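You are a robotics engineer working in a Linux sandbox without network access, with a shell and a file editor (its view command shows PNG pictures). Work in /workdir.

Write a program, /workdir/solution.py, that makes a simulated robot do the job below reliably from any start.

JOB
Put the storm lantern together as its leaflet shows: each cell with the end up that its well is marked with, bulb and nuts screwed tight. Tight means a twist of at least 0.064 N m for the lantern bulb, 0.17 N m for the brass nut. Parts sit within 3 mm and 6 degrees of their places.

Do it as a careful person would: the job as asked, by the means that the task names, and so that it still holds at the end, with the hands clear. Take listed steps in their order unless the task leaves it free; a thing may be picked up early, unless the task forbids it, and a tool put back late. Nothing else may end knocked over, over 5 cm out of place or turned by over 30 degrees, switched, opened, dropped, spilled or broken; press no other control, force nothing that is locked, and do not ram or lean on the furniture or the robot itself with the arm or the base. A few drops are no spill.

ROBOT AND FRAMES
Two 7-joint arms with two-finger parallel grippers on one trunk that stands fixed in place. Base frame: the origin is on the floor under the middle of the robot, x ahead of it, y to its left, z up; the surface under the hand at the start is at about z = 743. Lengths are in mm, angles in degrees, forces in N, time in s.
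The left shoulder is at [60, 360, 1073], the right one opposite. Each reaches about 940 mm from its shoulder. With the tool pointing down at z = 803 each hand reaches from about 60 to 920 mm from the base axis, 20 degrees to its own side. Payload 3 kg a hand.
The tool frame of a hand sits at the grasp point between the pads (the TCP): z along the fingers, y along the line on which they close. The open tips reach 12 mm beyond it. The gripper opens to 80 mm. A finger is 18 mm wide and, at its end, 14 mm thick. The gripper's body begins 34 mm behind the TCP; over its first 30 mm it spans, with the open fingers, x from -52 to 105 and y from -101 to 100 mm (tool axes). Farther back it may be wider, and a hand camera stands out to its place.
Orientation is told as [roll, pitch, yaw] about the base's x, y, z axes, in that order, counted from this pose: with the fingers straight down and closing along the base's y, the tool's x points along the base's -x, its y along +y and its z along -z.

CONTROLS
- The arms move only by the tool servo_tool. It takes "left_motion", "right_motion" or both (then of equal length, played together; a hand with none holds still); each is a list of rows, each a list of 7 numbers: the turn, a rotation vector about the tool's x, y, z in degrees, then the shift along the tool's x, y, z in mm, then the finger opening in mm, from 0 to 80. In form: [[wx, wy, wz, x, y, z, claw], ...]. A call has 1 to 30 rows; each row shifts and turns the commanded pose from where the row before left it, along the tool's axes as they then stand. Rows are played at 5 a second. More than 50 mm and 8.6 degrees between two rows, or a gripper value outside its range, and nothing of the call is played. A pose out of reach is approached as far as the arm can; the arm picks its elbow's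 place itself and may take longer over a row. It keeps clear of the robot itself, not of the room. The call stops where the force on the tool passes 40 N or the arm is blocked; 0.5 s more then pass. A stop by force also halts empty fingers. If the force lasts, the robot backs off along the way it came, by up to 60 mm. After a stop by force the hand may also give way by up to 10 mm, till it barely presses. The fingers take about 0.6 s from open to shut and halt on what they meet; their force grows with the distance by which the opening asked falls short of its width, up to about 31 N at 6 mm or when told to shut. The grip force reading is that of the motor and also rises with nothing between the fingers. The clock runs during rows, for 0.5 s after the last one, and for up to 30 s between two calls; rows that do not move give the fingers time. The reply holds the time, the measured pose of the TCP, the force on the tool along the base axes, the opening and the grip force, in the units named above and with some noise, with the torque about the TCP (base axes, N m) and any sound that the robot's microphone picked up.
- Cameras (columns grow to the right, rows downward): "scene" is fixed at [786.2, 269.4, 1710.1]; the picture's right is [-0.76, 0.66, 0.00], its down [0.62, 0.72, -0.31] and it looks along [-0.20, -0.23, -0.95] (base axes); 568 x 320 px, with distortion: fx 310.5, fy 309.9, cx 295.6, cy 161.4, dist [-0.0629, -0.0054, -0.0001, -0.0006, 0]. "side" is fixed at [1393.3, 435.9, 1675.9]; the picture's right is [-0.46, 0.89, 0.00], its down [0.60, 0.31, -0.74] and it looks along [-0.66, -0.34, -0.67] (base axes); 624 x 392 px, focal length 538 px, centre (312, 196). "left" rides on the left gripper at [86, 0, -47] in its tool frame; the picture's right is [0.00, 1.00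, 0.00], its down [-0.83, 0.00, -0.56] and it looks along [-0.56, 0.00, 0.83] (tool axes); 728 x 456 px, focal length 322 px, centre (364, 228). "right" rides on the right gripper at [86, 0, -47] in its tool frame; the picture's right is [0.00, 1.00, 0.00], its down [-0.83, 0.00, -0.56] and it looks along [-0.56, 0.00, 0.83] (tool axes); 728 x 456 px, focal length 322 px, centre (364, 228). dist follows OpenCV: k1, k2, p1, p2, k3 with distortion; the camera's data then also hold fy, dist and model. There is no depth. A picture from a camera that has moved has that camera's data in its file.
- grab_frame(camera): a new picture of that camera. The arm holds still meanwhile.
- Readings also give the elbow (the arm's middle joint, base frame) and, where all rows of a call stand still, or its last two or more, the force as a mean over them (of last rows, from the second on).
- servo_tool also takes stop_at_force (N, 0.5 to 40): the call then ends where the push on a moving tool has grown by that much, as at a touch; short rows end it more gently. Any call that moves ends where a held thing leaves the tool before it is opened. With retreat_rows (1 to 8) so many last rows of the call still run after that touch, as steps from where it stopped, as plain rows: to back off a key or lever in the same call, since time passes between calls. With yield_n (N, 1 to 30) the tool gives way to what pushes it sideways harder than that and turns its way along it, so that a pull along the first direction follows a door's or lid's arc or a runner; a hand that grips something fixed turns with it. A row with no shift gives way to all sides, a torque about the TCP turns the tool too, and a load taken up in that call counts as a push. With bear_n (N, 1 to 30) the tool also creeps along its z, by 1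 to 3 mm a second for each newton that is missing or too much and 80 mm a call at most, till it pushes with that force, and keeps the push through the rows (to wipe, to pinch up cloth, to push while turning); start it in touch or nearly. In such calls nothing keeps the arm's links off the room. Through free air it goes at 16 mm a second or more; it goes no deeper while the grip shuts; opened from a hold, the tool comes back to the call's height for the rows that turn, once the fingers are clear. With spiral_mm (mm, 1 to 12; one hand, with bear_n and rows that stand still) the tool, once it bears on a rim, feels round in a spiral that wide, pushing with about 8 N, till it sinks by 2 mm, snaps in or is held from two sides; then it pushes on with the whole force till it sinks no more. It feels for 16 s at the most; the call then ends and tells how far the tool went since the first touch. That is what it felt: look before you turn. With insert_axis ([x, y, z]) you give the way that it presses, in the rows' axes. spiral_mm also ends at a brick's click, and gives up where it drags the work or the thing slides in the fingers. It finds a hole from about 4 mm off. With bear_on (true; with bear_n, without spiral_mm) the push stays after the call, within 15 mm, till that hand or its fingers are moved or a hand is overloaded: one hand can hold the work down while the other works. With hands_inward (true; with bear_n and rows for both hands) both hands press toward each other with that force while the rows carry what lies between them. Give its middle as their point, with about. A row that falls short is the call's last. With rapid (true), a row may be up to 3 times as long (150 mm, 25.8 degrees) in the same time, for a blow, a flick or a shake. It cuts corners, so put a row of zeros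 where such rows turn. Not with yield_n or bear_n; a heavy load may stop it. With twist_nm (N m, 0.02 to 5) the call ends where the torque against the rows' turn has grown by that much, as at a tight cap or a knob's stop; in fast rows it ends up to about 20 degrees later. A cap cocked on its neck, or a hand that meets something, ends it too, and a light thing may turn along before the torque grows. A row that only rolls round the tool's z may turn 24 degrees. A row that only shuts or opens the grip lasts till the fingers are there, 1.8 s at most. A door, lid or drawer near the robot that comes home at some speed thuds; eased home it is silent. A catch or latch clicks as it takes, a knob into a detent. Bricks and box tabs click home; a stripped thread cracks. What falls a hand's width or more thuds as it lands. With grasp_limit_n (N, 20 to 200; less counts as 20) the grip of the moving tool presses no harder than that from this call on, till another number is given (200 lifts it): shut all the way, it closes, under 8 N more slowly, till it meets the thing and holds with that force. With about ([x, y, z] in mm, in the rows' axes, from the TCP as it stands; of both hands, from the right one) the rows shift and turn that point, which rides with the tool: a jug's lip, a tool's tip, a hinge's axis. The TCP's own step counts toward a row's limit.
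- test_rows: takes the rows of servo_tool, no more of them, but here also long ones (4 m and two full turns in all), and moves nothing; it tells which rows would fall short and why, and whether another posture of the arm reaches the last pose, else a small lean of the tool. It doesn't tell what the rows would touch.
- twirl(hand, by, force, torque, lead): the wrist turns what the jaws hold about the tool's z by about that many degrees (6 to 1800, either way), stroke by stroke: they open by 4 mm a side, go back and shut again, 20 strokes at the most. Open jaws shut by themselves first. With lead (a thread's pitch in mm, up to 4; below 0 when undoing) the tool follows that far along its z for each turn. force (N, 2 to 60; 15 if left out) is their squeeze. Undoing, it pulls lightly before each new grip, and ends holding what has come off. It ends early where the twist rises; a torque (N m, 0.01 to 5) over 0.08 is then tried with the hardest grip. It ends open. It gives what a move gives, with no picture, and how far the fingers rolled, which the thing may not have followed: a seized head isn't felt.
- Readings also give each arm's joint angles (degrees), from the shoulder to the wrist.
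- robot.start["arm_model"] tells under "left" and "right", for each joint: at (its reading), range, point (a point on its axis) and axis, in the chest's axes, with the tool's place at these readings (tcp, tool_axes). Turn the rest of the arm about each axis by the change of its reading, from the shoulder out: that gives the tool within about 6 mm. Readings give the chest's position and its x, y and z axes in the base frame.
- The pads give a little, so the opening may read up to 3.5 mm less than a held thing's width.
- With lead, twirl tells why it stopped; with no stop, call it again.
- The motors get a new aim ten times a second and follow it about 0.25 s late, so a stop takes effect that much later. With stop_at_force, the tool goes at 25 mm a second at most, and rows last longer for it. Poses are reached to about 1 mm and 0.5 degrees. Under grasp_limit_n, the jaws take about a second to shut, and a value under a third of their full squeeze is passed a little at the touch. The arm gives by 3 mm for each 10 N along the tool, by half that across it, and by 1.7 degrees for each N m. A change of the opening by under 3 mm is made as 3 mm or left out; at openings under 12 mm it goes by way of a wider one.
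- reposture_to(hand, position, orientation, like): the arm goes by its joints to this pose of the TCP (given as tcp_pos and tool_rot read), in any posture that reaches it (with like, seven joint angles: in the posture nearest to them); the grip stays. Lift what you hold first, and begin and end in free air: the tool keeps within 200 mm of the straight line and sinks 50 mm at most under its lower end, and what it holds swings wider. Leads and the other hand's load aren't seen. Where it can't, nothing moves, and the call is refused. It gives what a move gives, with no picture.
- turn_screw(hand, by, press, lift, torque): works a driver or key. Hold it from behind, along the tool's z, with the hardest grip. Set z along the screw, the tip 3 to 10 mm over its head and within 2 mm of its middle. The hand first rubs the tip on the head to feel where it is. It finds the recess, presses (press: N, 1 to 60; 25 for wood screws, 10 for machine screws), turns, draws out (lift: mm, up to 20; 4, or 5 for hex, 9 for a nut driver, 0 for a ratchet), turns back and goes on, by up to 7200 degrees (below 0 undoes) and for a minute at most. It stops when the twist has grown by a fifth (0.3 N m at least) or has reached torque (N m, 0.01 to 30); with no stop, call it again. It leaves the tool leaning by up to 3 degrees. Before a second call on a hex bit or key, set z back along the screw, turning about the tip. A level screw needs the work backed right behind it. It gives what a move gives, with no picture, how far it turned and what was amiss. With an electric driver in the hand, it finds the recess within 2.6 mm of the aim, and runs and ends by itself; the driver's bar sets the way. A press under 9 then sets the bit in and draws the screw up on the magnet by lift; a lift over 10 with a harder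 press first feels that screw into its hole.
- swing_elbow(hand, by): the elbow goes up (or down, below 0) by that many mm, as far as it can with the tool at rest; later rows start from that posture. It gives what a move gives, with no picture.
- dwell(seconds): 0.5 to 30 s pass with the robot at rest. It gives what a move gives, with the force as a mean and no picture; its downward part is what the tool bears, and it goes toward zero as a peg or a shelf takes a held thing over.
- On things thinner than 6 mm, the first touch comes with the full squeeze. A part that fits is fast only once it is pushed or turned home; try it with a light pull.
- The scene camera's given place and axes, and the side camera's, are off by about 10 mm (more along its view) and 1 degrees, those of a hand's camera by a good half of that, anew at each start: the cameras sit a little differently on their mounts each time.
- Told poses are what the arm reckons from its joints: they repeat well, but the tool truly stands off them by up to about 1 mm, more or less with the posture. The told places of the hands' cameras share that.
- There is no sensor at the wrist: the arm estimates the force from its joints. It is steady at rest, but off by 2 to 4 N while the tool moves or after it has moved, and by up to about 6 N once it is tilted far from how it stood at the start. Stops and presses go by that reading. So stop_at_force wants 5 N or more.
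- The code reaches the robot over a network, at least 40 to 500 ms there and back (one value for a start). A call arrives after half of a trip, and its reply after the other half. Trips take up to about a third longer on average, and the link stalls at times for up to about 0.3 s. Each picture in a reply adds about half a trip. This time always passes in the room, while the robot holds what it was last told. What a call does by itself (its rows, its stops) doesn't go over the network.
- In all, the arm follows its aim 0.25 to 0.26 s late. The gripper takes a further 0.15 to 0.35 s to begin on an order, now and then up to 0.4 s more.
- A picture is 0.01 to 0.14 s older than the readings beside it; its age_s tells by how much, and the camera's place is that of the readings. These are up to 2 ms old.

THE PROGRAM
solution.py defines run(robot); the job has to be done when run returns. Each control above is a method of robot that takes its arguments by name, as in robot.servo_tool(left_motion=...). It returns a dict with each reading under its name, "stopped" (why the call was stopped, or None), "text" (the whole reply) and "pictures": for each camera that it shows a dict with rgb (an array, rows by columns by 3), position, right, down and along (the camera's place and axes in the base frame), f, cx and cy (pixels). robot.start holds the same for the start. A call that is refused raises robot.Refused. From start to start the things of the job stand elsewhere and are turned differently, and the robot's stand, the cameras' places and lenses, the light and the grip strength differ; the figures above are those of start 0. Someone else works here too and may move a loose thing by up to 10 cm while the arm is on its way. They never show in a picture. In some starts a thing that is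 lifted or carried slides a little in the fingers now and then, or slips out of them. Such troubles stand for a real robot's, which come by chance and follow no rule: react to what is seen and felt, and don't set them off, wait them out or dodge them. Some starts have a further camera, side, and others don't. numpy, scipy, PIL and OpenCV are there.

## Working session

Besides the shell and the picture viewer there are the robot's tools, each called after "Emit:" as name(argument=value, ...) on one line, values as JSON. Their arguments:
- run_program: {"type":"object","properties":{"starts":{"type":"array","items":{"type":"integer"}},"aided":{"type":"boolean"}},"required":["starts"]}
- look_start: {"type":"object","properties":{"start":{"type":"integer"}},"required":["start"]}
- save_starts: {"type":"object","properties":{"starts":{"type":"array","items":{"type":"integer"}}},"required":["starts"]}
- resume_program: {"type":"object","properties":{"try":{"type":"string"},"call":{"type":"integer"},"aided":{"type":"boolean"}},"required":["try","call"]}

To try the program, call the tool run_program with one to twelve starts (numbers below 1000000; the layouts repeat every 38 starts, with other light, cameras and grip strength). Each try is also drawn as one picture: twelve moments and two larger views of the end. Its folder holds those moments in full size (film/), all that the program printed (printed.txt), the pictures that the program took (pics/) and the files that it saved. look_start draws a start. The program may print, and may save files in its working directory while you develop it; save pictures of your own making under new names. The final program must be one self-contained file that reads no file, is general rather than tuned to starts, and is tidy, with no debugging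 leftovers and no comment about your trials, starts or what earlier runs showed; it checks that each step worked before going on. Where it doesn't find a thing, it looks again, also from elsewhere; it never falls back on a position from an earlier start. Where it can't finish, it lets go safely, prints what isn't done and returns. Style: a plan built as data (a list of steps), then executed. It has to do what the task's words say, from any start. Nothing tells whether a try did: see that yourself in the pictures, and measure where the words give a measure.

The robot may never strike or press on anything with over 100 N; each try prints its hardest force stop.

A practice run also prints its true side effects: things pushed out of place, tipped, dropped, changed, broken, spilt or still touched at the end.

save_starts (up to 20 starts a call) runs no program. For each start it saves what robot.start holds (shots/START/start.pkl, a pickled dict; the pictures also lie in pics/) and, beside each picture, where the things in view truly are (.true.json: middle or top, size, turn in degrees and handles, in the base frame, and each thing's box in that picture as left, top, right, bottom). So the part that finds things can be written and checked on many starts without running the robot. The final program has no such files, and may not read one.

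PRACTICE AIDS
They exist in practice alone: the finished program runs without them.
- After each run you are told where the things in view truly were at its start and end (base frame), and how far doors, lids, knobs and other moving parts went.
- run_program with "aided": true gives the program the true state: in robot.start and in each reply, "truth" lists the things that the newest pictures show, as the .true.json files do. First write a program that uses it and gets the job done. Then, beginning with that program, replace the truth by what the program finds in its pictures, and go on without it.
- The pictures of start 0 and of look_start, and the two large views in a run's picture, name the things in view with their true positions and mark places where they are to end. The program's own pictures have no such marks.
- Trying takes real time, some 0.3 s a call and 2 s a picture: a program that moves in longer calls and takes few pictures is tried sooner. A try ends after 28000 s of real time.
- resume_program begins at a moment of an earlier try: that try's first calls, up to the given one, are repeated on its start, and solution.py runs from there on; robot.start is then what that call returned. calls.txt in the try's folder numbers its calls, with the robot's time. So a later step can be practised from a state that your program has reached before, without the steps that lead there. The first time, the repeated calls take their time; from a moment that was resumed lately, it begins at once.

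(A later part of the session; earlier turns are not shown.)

```bash
cd /workdir/dev; cat p3_arm.py p4_bench.py
```

```text
# ---------------------------------------------------------------- arms

OPEN = 80.0
FINGER_REACH = 12.0
HAND_BOXES = [((-21, -102, -112), (21, 102, -34)),    # body
              ((-52, -16, -83), (-21, 16, -46)),      # box on its back
              ((21, -5, -100), (80, 5, -72)),         # camera stalk
              ((75, -13, -83), (111, 13, -47)),       # camera
              ((-26, -60, -112), (26, 60, -72)),      # shoulder of the body
              ((-32, -32, -112), (32, 32, -88))]      # flange


def finger_boxes(opening):
    boxes = []
    for side in (1, -1):
        for half_x, inner, outer, back, front in ((9, 0, 14.5, -8, FINGER_REACH), (10.5, 8, 26, -34, -8)):
            ys = sorted([side * (opening / 2 + inner), side * (opening / 2 + outer)])
            boxes.append(((-half_x, ys[0], back), (half_x, ys[1], front)))
    return boxes


def hand_gap(tool, boxes, points):
    """Least distance, up to 40 mm, from the hand's boxes and its wrist to any of the points."""
    local = apply(inverse(tool), points)
    low, high = np.array(HAND_BOXES + boxes, float).transpose(1, 0, 2)
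    local = local[(local[:, 2] < high[:, 2].max() + 40) & (np.abs(local[:, :2]) < 150).all(axis=1)]
    if not len(local):
        return 40.0
    outside = np.maximum(np.maximum(low[:, None] - local, local - high[:, None]), 0)
    gap = np.sqrt(np.einsum('bij,bij->bi', outside, outside).min())
    wrist = np.hypot(np.maximum(np.hypot(local[:, 0], local[:, 1]) - 45, 0), np.maximum(local[:, 2] + 110, 0))
    return float(min(gap, wrist.min(), 40.0))


def box_corners(box, margin=0.0):
    ends = np.add(box, [[-margin], [margin]])
    return np.array([(x, y, z) for x in ends[:, 0] for y in ends[:, 1] for z in ends[:, 2]])


def hand_corners(tool, boxes):
    return apply(tool, np.concatenate([box_corners(box) for box in HAND_BOXES + boxes]))


def hand_shape(opening):
    return Shape(*[Body([(0.5, low[2]), (0.5, high[2])], at=np.add(low, high)[:2] / 2,
                        core=np.subtract(high, low)[:2] / 2) for low, high in HAND_BOXES + finger_boxes(opening)])


def segment_gap(a, b, points):
    along = np.clip((points - a) @ (b - a) / ((b - a) @ (b - a)), 0, 1)
    return float(np.linalg.norm(points - a - along[:, None] * (b - a), axis=1).min())


class Trouble(Exception):
    """A step did not work out; the message says what was seen or felt."""


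class Arm:
    """One arm: its kinematics, its moves and its camera."""

    def __init__(self, robot, side):
        self.robot, self.side = robot, side
        model = robot.start['arm_model'][side]
        chest = np.eye(4)
        chest[:3, :3] = np.array(robot.start['chest axes']).T
        chest[:3, 3] = robot.start['chest position']
        self.rest_joints = np.array(model['at'], float)
        self.limits = np.array(model['range'], float)
        self.points = apply(chest, model['point'])
        self.axes = unit(np.array(model['axis']) @ chest[:3, :3].T)
        self.rest_tool = shift(apply(chest, model['tcp']))
        self.rest_tool[:3, :3] = Rotation.from_matrix(chest[:3, :3] @ np.array(model['tool_axes']).T).as_matrix()
        self.roll_sign = np.sign(self.axes[6] @ self.rest_tool[:3, 2])
        self.shoulder = self.points[0]
        self.mount_error = np.zeros(6)
        self.opening = OPEN
        self.held = None        # the part in the fingers
        self.hold = None        # its pose in the tool frame
        self.held_width = 0.0
        self.take(robot.start)
        self.aim = self.tool

    # -- readings

    def take(self, reply):
        self.reply = reply
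        self.tool = shift(reply[self.side + '_tcp_pos'])
        angles = Rotation.from_euler('xyz', reply[self.side + '_tool_rot'], degrees=True)
        self.tool[:3, :3] = angles.as_matrix() @ np.diag([-1.0, 1.0, -1.0])
        self.joints = np.array(reply[self.side + '_joint angles'], float)
        self.width = reply[self.side + '_grip_width']
        self.force = np.array(reply[self.side + '_contact_force'], float)
        self.torque = np.array(reply[self.side + '_wrist_torque'], float)
        if self.held:
            self.held.pose = self.tool @ self.hold

    def boxes(self):
        """The fingers, and what they hold, as boxes in the tool frame."""
        if not self.held:
            return finger_boxes(self.opening)
        cloud = apply(self.hold, self.held.kind.shape.cloud)
        return finger_boxes(self.width) + [(cloud.min(axis=0), cloud.max(axis=0))]

    def look(self):
        picture = self.robot.grab_frame(camera=self.side)['pictures'][self.side]
        return View(self, picture)

    # -- kinematics

    def forward(self, joints):
        chain, points, axes = np.eye(4), [], []
        for point, axis, angle in zip(self.points, self.axes, joints - self.rest_joints):
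            points.append(chain[:3, :3] @ point + chain[:3, 3])
            axes.append(chain[:3, :3] @ axis)
            joint = turn(axis * angle)
            joint[:3, 3] = point - joint[:3, :3] @ point
            chain = chain @ joint
        return chain @ self.rest_tool, np.array(points), np.array(axes)

    def posture(self, tool):
        """Joint angles that reach the pose with the elbow up and room to spare, or None."""
        if np.linalg.norm(tool[:3, 3] - 207 * tool[:3, 2] - self.shoulder) > 805:
            return None
        first = self.axes[0][2] * bearing(tool[:3, 3] - 207 * tool[:3, 2] - self.shoulder)
        joints = np.array([first, 15, 0, 110, 0, 60, 0.0])
        joints[6] = self.roll_sign * bearing((inverse(self.forward(joints)[0]) @ tool)[:3, 0])
        for _ in range(30):
            now, points, axes = self.forward(joints)
            error = np.r_[(tool[:3, 3] - now[:3, 3]) / 300, now[:3, :3] @ np.radians(turn_between(now, tool))]
            if np.linalg.norm(error) < 0.002:
                break
            jacobian = np.r_[np.cross(axes, now[:3, 3] - points).T / 300, axes.T]
            jacobian[:, 2] = 0
            step = np.degrees(jacobian.T @ np.linalg.solve(jacobian @ jacobian.T + 1e-3 * np.eye(6), error))
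            joints = joints + step * min(1, 30 / np.abs(step).max())
            joints[3] = max(joints[3], 31)
        else:
            return None
        middle = self.limits[6].mean()
        joints[6] = middle + wrap(joints[6] - middle)
        return joints if self.joint_room(joints) > 2 else None

    def joint_room(self, joints):
        return float(np.minimum(joints - self.limits[:, 0], self.limits[:, 1] - joints).min())

    def roll_room(self, joints):
        """How far the wrist can still roll clockwise."""
        return float(np.max(self.roll_sign * (self.limits[6] - joints[6])))

    def link_gap(self, joints, points):
        """Least distance from the forearm and the wrist to any of the points."""
        tool, at, _ = self.forward(joints)
        wrist_end = tool[:3, 3] - 207 * tool[:3, 2]
        return min(segment_gap(at[3], at[4], points) - 65, segment_gap(at[4], wrist_end, points) - 58)

    # -- moves

    def rows(self, way, step, swing):
        rows, pose = [], self.aim
        for goal in way:
            rotation, offset = turn_between(pose, goal), goal[:3, 3] - pose[:3, 3]
            count = max(1, int(np.ceil(max(np.linalg.norm(offset) / step, np.linalg.norm(rotation) / swing))))
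            for _ in range(count):
                along = pose[:3, :3].T @ offset / count
                rows.append([float(v) for v in (*rotation / count, *along, self.opening)])
                pose = pose @ shift(along) @ turn(rotation / count)
        return rows

    def play(self, rows, **options):
        """Send rows; returns why they were stopped, or None."""
        for first in range(0, len(rows), 30):
            self.take(self.robot.servo_tool(**{self.side + '_motion': rows[first:first + 30]}, **options))
            if self.reply['stopped']:
                break
        return self.reply['stopped']

    def follow(self, way, step=40.0, swing=8.0, **options):
        """Go through the poses in straight lines; returns why it was stopped, or None."""
        rows = self.rows(way, step, swing)
        stopped = self.play(rows + [[0.0] * 6 + [self.opening]], **options)
        self.aim = way[-1]
        if stopped or distance(self.aim, self.tool) > 0.9 or np.linalg.norm(turn_between(self.aim, self.tool)) > 0.7:
            self.aim = self.tool
        return stopped

    def move(self, *way, step=40.0):
        """A move through free air, which has to arrive."""
        for _ in range(3):
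            stopped = self.follow(way, step)
            if stopped:
                raise Trouble(f'the {self.side} arm {stopped}')
            if distance(self.tool, way[-1]) < 0.9 and np.linalg.norm(turn_between(self.tool, way[-1])) < 0.7:
                return
            way = way[-1:]
        DEBUG('short', self.side, (way[-1] - self.tool)[:3, 3], turn_between(self.tool, way[-1]), self.joints, self.posture(way[-1]), self.reply['text'].split('chest axes')[1][50:])
        if distance(self.tool, way[-1]) > 3:
            raise Trouble(f'the {self.side} arm falls short of its goal')

    def crossing(self, start, goal):
        """Poses from start to goal that roll the wrist the way its joint allows."""
        joints = self.posture(goal)
        if joints is None:
            raise Trouble(f'the {self.side} arm cannot reach its goal')
        roll_a, roll_b = self.roll_sign * self.joints[6], self.roll_sign * joints[6]
        a, b = start @ turn(-roll_a * Z), goal @ turn(-roll_b * Z)
        swing = turn_between(a, b)

        def between(s):
            pose = a @ turn(s * swing) @ turn((roll_a + s * (roll_b - roll_a)) * Z)
            return moved(pose, s * (goal[:3, 3] - start[:3, 3]))
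        total = sum(np.linalg.norm(turn_between(between(s), between(s + 0.1))) for s in np.arange(10) / 10)
        count = max(1, int(np.ceil(max(total / 7.6, distance(start, goal) / 39))))
        return [between((k + 1) / count) for k in range(count)]

    def grip(self, opening, **options):
        self.opening = float(np.clip(opening, 0, OPEN))
        self.play([[0.0] * 6 + [self.opening]], **options)

    def twirl(self, **options):
        """Turn what is between the fingers; returns how far they rolled, and whether the twist rose."""
        self.held = None
        self.take(self.robot.twirl(hand=self.side, **options))
        self.aim, self.opening = self.tool, self.width
        stopped = self.reply['stopped'] or ''
        if stopped and 'twist' not in stopped:
            raise Trouble(f'turning ended early: {stopped}')
        return self.reply['fingers rolled'], bool(stopped)


# ---------------------------------------------------------------- the bench

SURVEY_SPOTS = [(330, 130), (560, 130), (790, 130), (790, -60), (560, -60), (330, -60), (480, -230), (760, -230)]
TABLE_MIDDLE = (580, -50)
GAZE = unit((-0.56, 0.0, 0.83))
HIGH = TABLE + ROD_TOP + 22     # what is carried above this clears the rods
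LOOKOUT = 105.0                 # from a grasp back to where the part is looked at first


class Bench:
    """What is known of the things on the table, and how to get about among them."""

    def __init__(self, robot):
        self.robot = robot
        self.arms = [Arm(robot, 'left'), Arm(robot, 'right')]
        self.base = None
        self.parts = []
        self.border = None
        self.marks = []

    def other(self, arm):
        return self.arms[1 - self.arms.index(arm)]

    def standing(self, *but):
        """The base and the parts that are not in a hand."""
        skipped = [*but, *(arm.held for arm in self.arms)]
        return [part for part in [self.base, *self.parts] if part and part not in skipped]

    def obstacles(self, *but):
        return np.concatenate([part.cloud for part in self.standing(*but)] + [np.zeros((1, 3))])

    def lantern(self):
        return [part for part in self.standing() if part.placed]

    def near(self, point, *but):
        return [part.thing for part in self.standing(*but) if np.linalg.norm(part.middle - point) < 250]

    def move_base(self, motion):
        for part in self.lantern():
            part.pose = motion @ part.pose

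    # -- room to move

    def overhang(self, corners):
        """How deep the corners reach into the unknown: a slope that rises round the place where the parts lie."""
        if self.border is None:
            return 0.0
        outside = (corners[:, :2] @ self.border[:, :2].T + self.border[:, 2]).max(axis=1)
        return float(max(0, (np.minimum(1.7 * (outside - 30), 280) + TABLE - corners[:, 2]).max()))

    def clear(self, arm, tool, points, room):
        boxes = arm.boxes()
        corners = hand_corners(tool, boxes)
        if corners[:, 2].min() < TABLE + room or hand_gap(tool, boxes, points) < room:
            return False
        joints = arm.posture(tool)
        return joints is not None and arm.link_gap(joints, points) > room / 2

    def travel(self, arm, goal):
        """Go up, across above whatever stands between, and down to the goal."""
        points, start = self.obstacles(), arm.aim
        ends = max(self.overhang(hand_corners(pose, arm.boxes())) for pose in (start, goal))
        for height in np.arange(min(start[2, 3], goal[2, 3]), 1200, 20):
            a, b = (at_height(pose, max(height, pose[2, 3])) for pose in (start, goal))
            if arm.posture(b) is None:
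                break
            way = arm.crossing(a, b)
            if all(self.clear(arm, pose, points, 16) and self.overhang(hand_corners(pose, arm.boxes())) <= ends
                   for pose in [a, *way]):
                return arm.move(a, *way, goal)
        raise Trouble(f'no clear way for the {arm.side} arm')

    def rest_pose(self, arm):
        return shift(380, np.sign(arm.shoulder[1]) * 330, 1180) @ downward(0)

    def parked(self, arm):
        return distance(arm.tool, self.rest_pose(arm)) < 10

    def park(self, arm):
        if not self.parked(arm):
            self.travel(arm, self.rest_pose(arm))

    def go(self, arm, goal):
        """Travel with the other arm out of the way."""
        self.park(self.other(arm))
        self.travel(arm, goal)

    # -- looking

    def viewpoint(self, arm, target, yaw, lean, reach, floor):
        """A pose with the target in the middle of the picture and the whole hand above `floor`, or None."""
        outward = bearing(target - arm.shoulder)
        for extra in (0, 12, 24, 36, 48):
            pose = turn(-extra * heading(outward + 90)) @ downward(yaw, lean)
            pose = moved(pose, target - apply(pose, CAMERA + reach * GAZE))
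            gaze = pose[:3, :3] @ GAZE
            pose = moved(pose, gaze / gaze[2] * max(0, floor - hand_corners(pose, arm.boxes())[:, 2].min()))
            if gaze[2] < -0.5 and arm.posture(pose) is not None and arm.posture(moved(pose, 40 * Z)) is not None:
                return pose
        return None

    def look_down(self, arm, spot, yaw=0.0):
        """A wide picture of the table round a spot, if the arm can take one."""
        pose = self.viewpoint(arm, np.r_[spot[:2], TABLE], yaw, -30, 300, TABLE + 270)
        if pose is None:
            return []
        self.go(arm, pose)
        return [arm.look()]

    def set_up_camera(self, arm, views):
        """Look at the base from all round and learn from it how the camera sits."""
        side, target = np.sign(arm.shoulder[1]), apply(self.base.pose, (0, 0, 57))
        outward, views = bearing(target - arm.shoulder), list(views)
        for stations in (((85, 0, 240), (40, 10, 250), (0, -25, 250), (-45, 0, 330), (-95, 0, 240)),
                         ((-70, -15, 280), (-20, 5, 260), (20, -10, 300), (65, -15, 280))):
            for yaw, lean, reach in stations:
                pose = self.viewpoint(arm, target, outward + side * yaw, lean, reach, TABLE + ROD_TOP + 25)
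                if pose is not None:
                    self.go(arm, pose)
                    views.append(arm.look())
            pose, agreement = calibrate(arm, self.base.pose, views)
            if agreement > 0.75:
                self.base.pose = pose
                return views
        raise Trouble(f'the {arm.side} camera does not show the base clearly')

    def sweep(self):
        """Wide pictures of the whole table, by camera; sights the base in them."""
        views = {arm: [] for arm in self.arms}
        for yaw in (0, 50):
            for arm, spots in zip(self.arms, (SURVEY_SPOTS[:5], SURVEY_SPOTS[3:])):
                for spot in spots:
                    for view in self.look_down(arm, spot, yaw * np.sign(arm.shoulder[1])):
                        views[arm].append(view)
                        seen = None if self.base else sight_base(view, spot, 260, np.arange(0, 90, 6))
                        if seen is not None:
                            self.base = Part(KINDS['base'], upright(seen, TABLE), placed=True)
            if self.base:
                return views
        raise Trouble('the base is not in sight')

    def survey(self):
        """Find the base, set up both cameras on it, find the parts and read the marks of the wells."""
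        self.base, self.parts = None, []
        wide = self.sweep()
        views = [view for arm in self.arms[::-1] for view in self.set_up_camera(arm, wide[arm])]
        survey, kinds = Survey(views, TABLE_MIDDLE, 440), list(KINDS.values())[1:]
        for kind in kinds:
            found = survey.find(kind, kind.tilts[:1], kind.count, self.standing())
            if len(found) < kind.count or min(part.score for part in found) < 0.72:
                found = survey.find(kind, kind.tilts, kind.count, self.standing())
            self.parts += found
        self.marks = [self.read_mark(corner, views) for corner in CORNERS]
        for kind in kinds:
            if kind.holds and sum(part.kind is kind for part in self.parts) < kind.count:
                self.parts += self.search(kind, self.standing())
        self.border = ConvexHull(self.obstacles()[:-1, :2]).equations
        DEBUG('survey', self.marks, P(self.base.pose), [(p.kind.name[-4:], round(p.score, 2)) for p in self.parts])

    def read_mark(self, corner, views):
        """+1 or -1: the sign printed beside the well in that corner."""
        spots = np.array([(0, 3), (0, -3), (3, 0), (-3, 0), (4, 4), (-4, -4), (4, -4), (-4, 4)])
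        spots = apply(self.base.pose, np.c_[spots + np.multiply(corner, 40), np.full(len(spots), DECK)])
        upright = level = 0.0
        for view in views:
            if np.linalg.norm(view.camera[:3, 3] - spots[0]) < 330 and view.shows(spots, [self.base.thing]).all():
                light = view.sample(view.project(spots))[:, 0]
                light = light - np.median(light[4:])
                upright, level = upright + light[:2].mean(), level + light[2:4].mean()
        return 1 if upright > 0.55 * level else -1

    def sight_lantern(self, views, load=None):
        """Refit the lantern, as far as it is built, to pictures in which the hand may hold a load."""
        was = self.base.pose
        self.move_base(upright(self.base.pose, TABLE) @ inverse(self.base.pose))
        firm = [part for part in self.lantern() if not part.kind.round]
        for view in views:
            view.blockers = [(load.kind.shape, view.tool @ view.arm.hold)] if load else []
        best, motion = 0.0, None
        for reach in (4, 11):
            change, score = fit([part.thing for part in firm], views, self.base.pose, (0.15, 0.15, 2, 3, 3, 0.7),
                                self.near(self.base.middle, *firm), reach)
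            best, motion = (score, change) if score > best + 0.03 else (best, motion)
            if best > 0.55:
                break
        for view in views:
            view.blockers = []
        if best < 0.28:
            raise Trouble('the lantern does not show where it stood')
        self.move_base(motion)
        DEBUG('lantern', (inverse(was) @ self.base.pose)[:3, 3], P(self.base.pose), best, reach)

    def confirm(self, part, views):
        """Refit a loose part to new pictures; returns whether they show it where it was."""
        was = part.pose
        if rate(part, views, self.standing(part)) > part.kind.least_score:
            return True
        DEBUG('not confirmed', part.kind.name, P(was), P(part.pose), part.score)
        part.pose = was
        return False

    def search(self, kind, known, last=None):
        """Look for a part that is none of the known ones: round its last place, then all over the table."""
        rounds = [(SURVEY_SPOTS, TABLE_MIDDLE, 440, yaw) for yaw in (25, -25)]
        if last is not None:
            rounds.insert(0, ([last + 45 * heading(angle) for angle in (0, 120, 240)], last, 170, 0))
        views, found = [], []
        for spots, middle, half, yaw in rounds:
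            arms = sorted((arm for arm in self.arms if not arm.held),
                          key=lambda arm: np.linalg.norm(arm.shoulder[:2] - middle[:2]))
            for spot in spots:
                views += self.look_down(arms[0], spot, yaw) or self.look_down(arms[-1], spot, yaw)
            found = Survey(views, middle, half).find(kind, kind.tilts, 1, known)
            DEBUG('search', kind.name, half, [(P(p.pose), p.score) for p in found])
            if found and found[0].score > kind.least_score + 0.15:
                break
        return found

    def seek(self, part):
        """Find a part that is not where it was."""
        found = self.search(part.kind, self.standing(part), part.middle)
        if not found:
            self.parts.remove(part)
            raise Trouble(f'the {part.kind.name} is not in sight')
        part.pose = found[0].pose
```

```bash
cd /workdir/dev; cat p5_plan.py p6_hands.py
```

```text
# ---------------------------------------------------------------- choosing grips

@dataclass
class Grasp:
    arm: Arm
    hold: np.ndarray            # the part's pose in the tool frame
    width: float
    opening: float
    cost: float


@dataclass
class Route:
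    """How a part gets into the hand that puts it in: straight, or by way of the other hand or the table."""
    part: Part
    grasp: Grasp                # None where the part is in a hand already
    cost: float = 0.0
    take: np.ndarray = None     # the other hand's hold
    lay: np.ndarray = None      # where the part is put down to be taken anew


def levelled(pose):
    """The pose of a round part, spun so that its y axis is level."""
    return pose @ turn(bearing(-pose[2, :2] if np.hypot(*pose[2, :2]) > 0.03 else pose[0, :2]) * Z)


def strain(arm, tool, joints):
    """Cost of a posture near the end of the arm's reach or of a joint's range."""
    stretch = np.linalg.norm(tool[:3, 3] - 207 * tool[:3, 2] - arm.shoulder)
    return 0.004 * stretch + 0.12 * max(0, stretch - 755) + 0.25 * max(0, 30 - arm.joint_room(joints))


class Planner:
    """Chooses grips and tool poses that keep the hands clear of everything else."""

    def __init__(self, bench):
        self.bench = bench

    def grasps(self, arm, part, options):
        """Which of the (hold, width) options the arm can take the part with where it lies, the best first."""
        points, own = self.bench.obstacles(part), part.cloud
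        close = points[np.linalg.norm(points - part.middle, axis=1) < 260]
        pose = levelled(part.pose) if part.kind.round else part.pose
        found = [self.rate_grasp(arm, part, pose @ inverse(hold), width, points, close, own) for hold, width in options]
        return sorted(filter(None, found), key=lambda grasp: grasp.cost)

    def rate_grasp(self, arm, part, tool, width, points, close, own):
        lean = angle_between(tool[:3, 2], -Z)
        if lean > 57 or abs(tool[2, 1]) > 0.3:
            return None
        opening = min(OPEN, width + 16)
        sink = max(0, TABLE + 1.5 - hand_corners(tool, finger_boxes(opening))[:, 2].min())
        tool = tool @ shift(0, 0, sink / tool[2, 2])
        joints = arm.posture(tool) if sink < 6 else None
        if joints is None or hand_gap(tool, finger_boxes(opening), own) < 0.8:
            return None
        way = [tool, tool @ shift(0, 0, -30), tool @ shift(0, 0, -65), tool @ shift(0, 0, -LOOKOUT),
               moved(tool, 50 * Z), moved(tool @ shift(0, 0, -LOOKOUT), 60 * Z)]
        gap = min(hand_gap(pose, finger_boxes(opening), close) for pose in way)
        if gap < 6:
            opening -= 8
            gap = min(hand_gap(pose, finger_boxes(opening), close) for pose in way) - 1
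        if gap < 1.5 or arm.link_gap(joints, points) < 10 or arm.posture(at_height(tool, TABLE + 240)) is None:
            return None
        sight = segment_gap(apply(way[1], CAMERA), part.middle, close) if len(close) else 40
        cost = (0.15 * lean + max(0, 14 - gap) + 0.4 * max(0, 20 - sight) + strain(arm, tool, joints)
                + 0.2 * self.bench.overhang(hand_corners(tool, finger_boxes(opening))))
        return Grasp(arm, inverse(tool) @ part.pose, width, opening, cost)

    def seating(self, arm, hold, width, place):
        """(cost, spin about the seat's axis, height above the seat to let go at), or None."""
        base, kind, points = self.bench.base.pose, place.kind, self.bench.obstacles(place.part)
        seat, drops = base @ place.seat, place.drops
        points = points[(np.linalg.norm(points[:, :2] - seat[:2, 3], axis=1) < 170) & (points[:, 2] > TABLE + DECK - 4)]
        local = apply(inverse(base), points)
        rods = (local[:, 2] > DECK + 10) & (np.hypot(np.abs(local[:, 0]) - ROD_X, local[:, 1]) < 4)
        rods &= np.linalg.norm(points[:, :2] - seat[:2, 3], axis=1) > 5
        boxes, best = finger_boxes(width + 7), None
        over = max(40, HIGH + 3 - apply(seat, kind.shape.cloud)[:, 2].min())
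        spins = range(0, 360, 5 if kind.round else 180)
        if place.thread:
            spins = place.thread.stroke / 2 - bearing(inverse(hold)[:3, 0]) + np.array([0, 180])
        for spin in spins:
            tool = seat @ turn(spin * Z) @ inverse(hold)
            joints = arm.posture(tool)
            if joints is None or arm.posture(moved(tool, over * Z)) is None:
                continue
            cost = strain(arm, tool, joints)
            if place.thread:
                cost += 0.2 * max(0, place.thread.stroke + 60 - arm.roll_room(joints))
            room = min(hand_gap(moved(tool, rise * Z), boxes, points[rods]) for rise in range(drops[-1], 130, 25))
            for drop in drops[::-1]:
                pose = moved(tool, drop * Z)
                room = min(room, hand_gap(pose, boxes, points[rods]))
                if room < 3.5 or hand_gap(pose, boxes, points[~rods & (local[:, 2] < 150 if place.thread else True)]) < 1.3:
                    break
                option = cost + 0.3 * drop + max(0, 11 - room), spin, drop
                best = min(option, best or option)
        return best

    def meeting(self, giver, give, take, width):
        """Tool poses (giver's, taker's) for passing a part from one hold to the other, or None."""
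        taker, best = self.bench.other(giver), None
        hand, boxes = hand_shape(width + 16).cloud, finger_boxes(width + 16)
        middle = (giver.shoulder + taker.shoulder) / 2 + (440, 0, 70)
        for spin in range(0, 360, 90):
            between = spun_like(take, np.eye(4)) @ turn(spin * Z) @ inverse(spun_like(give, np.eye(4)))
            room = min(hand_gap(pose, boxes, hand) for pose in (between, inverse(between)))
            if room < 1.0:
                continue
            for swing in (90, 65):
                for roll in range(0, 360, 30):
                    pose = shift(middle) @ turn(-np.sign(taker.shoulder[1]) * swing * Z) @ turn(90 * Y) @ turn(roll * Z)
                    pair = (giver, pose @ between), (taker, pose)
                    postures = [arm.posture(tool) for arm, tool in pair]
                    if any(joints is None for joints in postures):
                        continue
                    cost = sum(strain(arm, tool, joints) + 0.02 * abs(joints[6] - arm.limits[6].mean())
                               + 3 * max(0, tool[2, 2]) for (arm, tool), joints in zip(pair, postures))
                    cost += 0.5 * max(0, 8 - room) + 4 * abs(between[1, 1])
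                    if best is None or cost < best[0]:
                        best = cost, pose @ between, pose
        return best and best[1:]

    def route(self, part, place):
        """The cheapest way to get the part into a hand that can seat it, without putting it down, or None."""
        kind, routes = part.kind, []
        straight = place.straight_holds()
        final, width = straight[0]
        for arm in self.bench.arms:
            if not kind.round:
                for grasp in self.grasps(arm, part, straight):
                    seating = self.seating(arm, grasp.hold, width, place)
                    routes += [Route(part, grasp, grasp.cost + seating[0])] if seating else []
                continue
            seating = self.seating(arm, final, width, place)
            if not seating:
                continue
            routes += [Route(part, grasp, grasp.cost + seating[0]) for grasp in self.grasps(arm, part, straight)[:1]]
            if part.pose[2, 2] * place.seat[2, 2] < 0.5:
                giver, tried = self.bench.other(arm), []
                for grasp in self.grasps(giver, part, [option for option in kind.holds if option[1] == width]):
                    sort = np.round(inverse(grasp.hold)[2, [0, 2, 3]] * (5, 5, 0.2)).tolist()
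                    if sort not in tried:
                        tried.append(sort)
                        if self.meeting(giver, grasp.hold, final, width):
                            routes.append(Route(part, grasp, grasp.cost + seating[0] + 15, take=final))
                            break
        return min(routes, key=lambda route: route.cost, default=None)

    def spots(self, part):
        """Free places on the table for a part, the handiest first."""
        bench, radius = self.bench, np.hypot(*(part.cloud - part.middle)[:, :2].T).max()
        points = bench.obstacles(part)[:-1, :2]
        grid = np.mgrid[200:950:20, -450:350:20].reshape(2, -1).T
        inside = -(grid @ bench.border[:, :2].T + bench.border[:, 2]).max(axis=1) - radius
        room = cKDTree(points).query(grid)[0] - radius
        reach = np.sort([np.linalg.norm(grid - arm.shoulder[:2], axis=1) for arm in bench.arms], axis=0)
        cost = (0.5 * np.maximum(0, 50 - room) + 0.3 * np.maximum(0, 25 - inside) + 0.2 * np.maximum(0, reach[0] - 730)
                + 0.1 * np.maximum(0, reach[1] - 740) + 0.01 * np.linalg.norm(grid - part.middle[:2], axis=1))
        order = [k for k in np.argsort(cost) if room[k] > 12 and inside[k] > max(-30, 15 - radius)]
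        chosen = []
        for spot in grid[order]:
            if all(np.linalg.norm(spot - other) > 45 for other in chosen):
                chosen.append(spot)
        return chosen[:8]

    def lay_down(self, arm, part, hold, width, wanted):
        """A pose on the table for the part, held like this, at which `wanted()` comes true; or None."""
        was, points = part.pose, self.bench.obstacles(part)
        try:
            for spot in self.spots(part):
                options = []
                for tilt in part.kind.tilts:
                    for yaw in range(0, 360, 30):
                        part.pose = shift(spot, TABLE) @ turn(yaw * Z) @ part.kind.resting(tilt)
                        if tilt % 180:
                            part.pose = part.pose @ turn(-bearing(hold[2, :2]) * Z)
                        grasp = self.rate_grasp(arm, part, part.pose @ inverse(hold), width, points, points, part.cloud)
                        options += [(grasp.cost, part.pose)] if grasp else []
                    if options:
                        break
                for _, part.pose in sorted(options, key=lambda option: option[0])[:4]:
                    if wanted():
                        return part.pose
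        finally:
            part.pose = was
        return None

    def shifting(self, part, wanted):
        """A route that lays the part elsewhere on the table, so that `wanted()` comes true; or None."""
        grasps = [grasp for arm in self.bench.arms for grasp in self.grasps(arm, part, part.kind.holds)[:2]]
        for grasp in sorted(grasps, key=lambda grasp: grasp.cost):
            lay = self.lay_down(grasp.arm, part, grasp.hold, grasp.width, wanted)
            if lay is not None:
                return Route(part, grasp, grasp.cost, lay=lay)
        return None

    def next_route(self, parts, place):
        """How to go on with getting one of the parts to the seat: straight, by the table, or by making room."""
        routes = list(filter(None, (self.route(part, place) for part in parts)))
        routes = routes or list(filter(None, (self.shifting(part, lambda: self.route(part, place)) for part in parts)))
        if routes:
            return min(routes, key=lambda route: route.cost)

        def within_grasp(part):
            return any(self.grasps(arm, part, part.kind.holds) for arm in self.bench.arms)
        pairs = [(np.linalg.norm(part.middle - other.middle), part, other)
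                 for part in parts if not within_grasp(part) for other in self.bench.standing(*parts) if not other.placed]
        for _, part, other in sorted(pairs, key=lambda pair: pair[0])[:3]:
            route = self.shifting(other, lambda: within_grasp(part))
            if route:
                return route
        return None

    def onward(self, arm, place):
        """How to go on with a part that is in a hand already."""
        part, (final, width) = arm.held, place.straight_holds()[0]
        if part.kind is place.kind:
            if arm.hold[2, 2] * place.seat[2, 2] < -0.9 and self.seating(arm, arm.hold, arm.width, place):
                return Route(part, None)
            if (part.kind.round and abs(arm.width - width) < 4 and self.meeting(arm, arm.hold, final, width)
                    and self.seating(self.bench.other(arm), final, width, place)):
                return Route(part, None, take=final)
        return Route(part, None, lay=self.anywhere(arm))

    def anywhere(self, arm):
        """A pose on the table for the held part: at rest if the hand can lay it so, else as it hangs."""
        part = arm.held
        pose = self.lay_down(arm, part, arm.hold, arm.width, lambda: True)
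        if pose is None:
            pose = moved(part.pose, np.r_[self.spots(part)[0] - part.middle[:2], TABLE - part.cloud[:, 2].min()])
        return pose

    def nearer_base(self):
        """A pose for the base that brings both rods within an arm's easy reach, or None if they are."""
        base = self.bench.base

        def stretch(pose):
            rods = apply(pose, [(ROD_X, 0, 0), (-ROD_X, 0, 0), (0, 35, 0), (0, -35, 0)])[:, :2]
            return min(np.linalg.norm(rods - arm.shoulder[:2], axis=1).max() for arm in self.bench.arms)
        if stretch(base.pose) < 790:
            return None
        others = cKDTree(self.bench.obstacles(base)[:, :2])
        options = [moved(base.pose, far * heading(way)) @ turn(yaw * Z)
                   for far in (25, 35, 44) for way in range(0, 360, 10) for yaw in (-24, -12, 0, 12, 24)]
        outline = base.kind.shape.cloud[::7]
        return min(options, key=lambda pose: max(stretch(pose), 770)
                   + 3 * max(0, 12 - others.query(apply(pose, outline)[:, :2])[0].min()))


# ---------------------------------------------------------------- handling parts

def raised(arm, tool):
    """The pose, lifted so that the hand and its load are above the rods."""
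    return moved(tool, max(0, HIGH - hand_corners(tool, arm.boxes())[:, 2].min()) * Z)


class Hands:
    """Takes parts up, passes them from hand to hand and puts them down."""

    def __init__(self, bench):
        self.bench, self.planner = bench, Planner(bench)

    def close_on(self, arm, part, width):
        arm.grip(0)
        DEBUG('closed', part.kind.name, arm.width, arm.reply[arm.side + '_finger_force'], arm.force)
        if not -5 < arm.width - width < 3:
            arm.grip(width + 16)
            raise Trouble(f'the fingers shut to {arm.width:.0f} mm on the {part.kind.name}')
        arm.held, arm.hold, arm.held_width = part, inverse(arm.tool) @ part.pose, arm.width

    def let_go(self, arm, room=8.0):
        arm.held = None
        arm.grip(arm.width + room)

    def withdraw(self, arm, back=30.0):
        out = arm.aim @ shift(0, 0, -back)
        arm.move(out, raised(arm, out))

    def pick(self, part, grasp):
        """Take a part from the table; returns False where it turns out to lie elsewhere."""
        bench, arm, planned, views = self.bench, grasp.arm, part.pose, []

        def tool(back):
            return part.pose @ inverse(grasp.hold) @ shift(0, 0, -back)
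        arm.opening = grasp.opening
        bench.go(arm, raised(arm, tool(LOOKOUT)))
        for way in ((), (LOOKOUT, 40)):
            if way:
                arm.move(*map(tool, way))
            views.append(arm.look())
            there = bench.confirm(part, views)
            DEBUG('pick look', part.kind.name, P(part.pose), part.score)
            if not there or distance(planned, part.pose) > 4:
                self.withdraw(arm, 0)
                if not there:
                    bench.seek(part)
                return False
        arm.move(tool(22))
        if arm.follow([tool(0)], step=5, stop_at_force=8):
            raise Trouble(f'the fingers met something on their way to the {part.kind.name}')
        self.close_on(arm, part, grasp.width)
        arm.move(moved(arm.aim, 45 * Z), step=15)
        self.regard(arm, arm.look())
        arm.move(raised(arm, arm.aim))
        return True

    def regard(self, arm, view):
        """Measure in a picture how the part sits in the fingers."""
        part = arm.held
        for reach, slack in ((6, 1), (24, 3)):
            spread = slack * np.array([1.0, 3.0, 1.5, 2.0, 0.4, 1.0])
            motion, score = fit([(part.kind.shape, view.tool @ arm.hold)], [view], view.tool, spread, reach=reach)
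            change = inverse(view.tool) @ motion @ view.tool
            DEBUG('regard', part.kind.name, change[:3, 3], turn_between(np.eye(4), change), score)
            if score > part.kind.least_score:
                arm.hold = spun_like(change @ arm.hold, arm.hold) if part.kind.round else change @ arm.hold
                part.pose = arm.tool @ arm.hold
                return
        raise Trouble(f'it does not show how the {part.kind.name} sits in the fingers')

    def pass_on(self, giver, take):
        """Pass the held part to the other hand; returns that arm."""
        bench, part, taker = self.bench, giver.held, self.bench.other(giver)
        poses = self.planner.meeting(giver, giver.hold, take, giver.width)
        if not poses:
            raise Trouble(f'the {part.kind.name} cannot be passed on as it is held')
        bench.go(giver, poses[0])
        self.regard(giver, giver.look())
        hold = spun_like(take, inverse(poses[1]) @ part.pose)
        taker.opening, seen, views = giver.width + 16, part.pose, []
        bench.travel(taker, seen @ inverse(hold) @ shift(0, 0, -170))
        for back in (75, 30):
            taker.move(seen @ inverse(hold) @ shift(0, 0, -back))
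            views.append(taker.look())
            motion, score = fit([(part.kind.shape, seen)], views, taker.tool, (1, 1, 0, 2, 2, 2),
                                [(hand_shape(giver.width), giver.tool)], reach=8)
            DEBUG('pass', (inverse(taker.tool) @ motion @ taker.tool)[:3, :3] @ Z, (motion @ seen - seen)[:3, 3], score)
            seen = spun_like(motion @ seen, seen)
        if score < part.kind.least_score or taker.follow([seen @ inverse(hold)], step=5, stop_at_force=8):
            taker.move(taker.aim @ shift(0, 0, -120))
            raise Trouble(f'the {taker.side} hand cannot get at the {part.kind.name}')
        part.pose = seen
        self.close_on(taker, part, giver.width)
        self.let_go(giver, 16)
        giver.move(giver.aim @ shift(0, 0, -130))
        self.regard(taker, taker.look())
        return taker

    def put_down(self, arm, pose):
        """Set the held part on the table."""
        part = arm.held

        def tool(rise):
            return moved(pose, rise * Z) @ inverse(arm.hold)
        self.bench.go(arm, raised(arm, tool(30)))
        arm.move(tool(30))
        self.regard(arm, arm.look())
        arm.move(tool(8))
        arm.follow([tool(-2)], step=1.5, stop_at_force=6)
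        self.let_go(arm, 12)
        part.pose = pose
        self.withdraw(arm)

    def fetch(self, place):
        """Get a part for the place into a hand that can seat it; returns that arm."""
        bench, kind = self.bench, place.kind
        for _ in range(7):
            arm = next((arm for arm in bench.arms if arm.held), None)
            if arm:
                route = self.planner.onward(arm, place)
            else:
                if all(part.placed for part in bench.parts if part.kind is kind):
                    bench.parts += bench.search(kind, bench.standing())
                loose = [part for part in bench.parts if part.kind is kind and not part.placed]
                route = self.planner.next_route(loose, place)
                if not route:
                    raise Trouble(f'no hand can get at the {kind.name}' if loose else f'no {kind.name} is in sight')
                arm = route.grasp.arm
                DEBUG('route', route.part.kind.name, arm.side, P(route.part.pose), route.cost, route.grasp.width, route.take is not None, route.lay is not None)
                if not self.pick(route.part, route.grasp):
                    continue
            if route.lay is None:
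                return arm if route.take is None else self.pass_on(arm, route.take)
            self.put_down(arm, route.lay)
        raise Trouble(f'no hand can bring the {kind.name} to its place')

    def back_off(self):
        """Take both hands clear of whatever they are at; returns the parts that have left the fingers."""
        bench, lost, reply = self.bench, [], self.bench.robot.dwell(seconds=1)
        for arm in bench.arms:
            arm.take(reply)
            arm.aim = arm.tool
            if arm.held and arm.width < arm.held_width - 4:
                lost.append(arm.held)
                arm.held = None
        for arm in sorted(bench.arms, key=lambda arm: bool(arm.held)):
            if distance(arm.tool, bench.other(arm).tool) < 120:
                self.withdraw(arm, 130)
            elif not bench.parked(arm):
                self.withdraw(arm, 0 if arm.held else 30)
        return lost

    def recover(self):
        for part in self.back_off():
            self.bench.seek(part)

    def retire(self):
        """Put down what is held, and park both arms."""
        self.back_off()
        for arm in self.bench.arms:
            if arm.held:
                self.put_down(arm, self.planner.anywhere(arm))
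        for arm in self.bench.arms:
            self.bench.park(arm)
```

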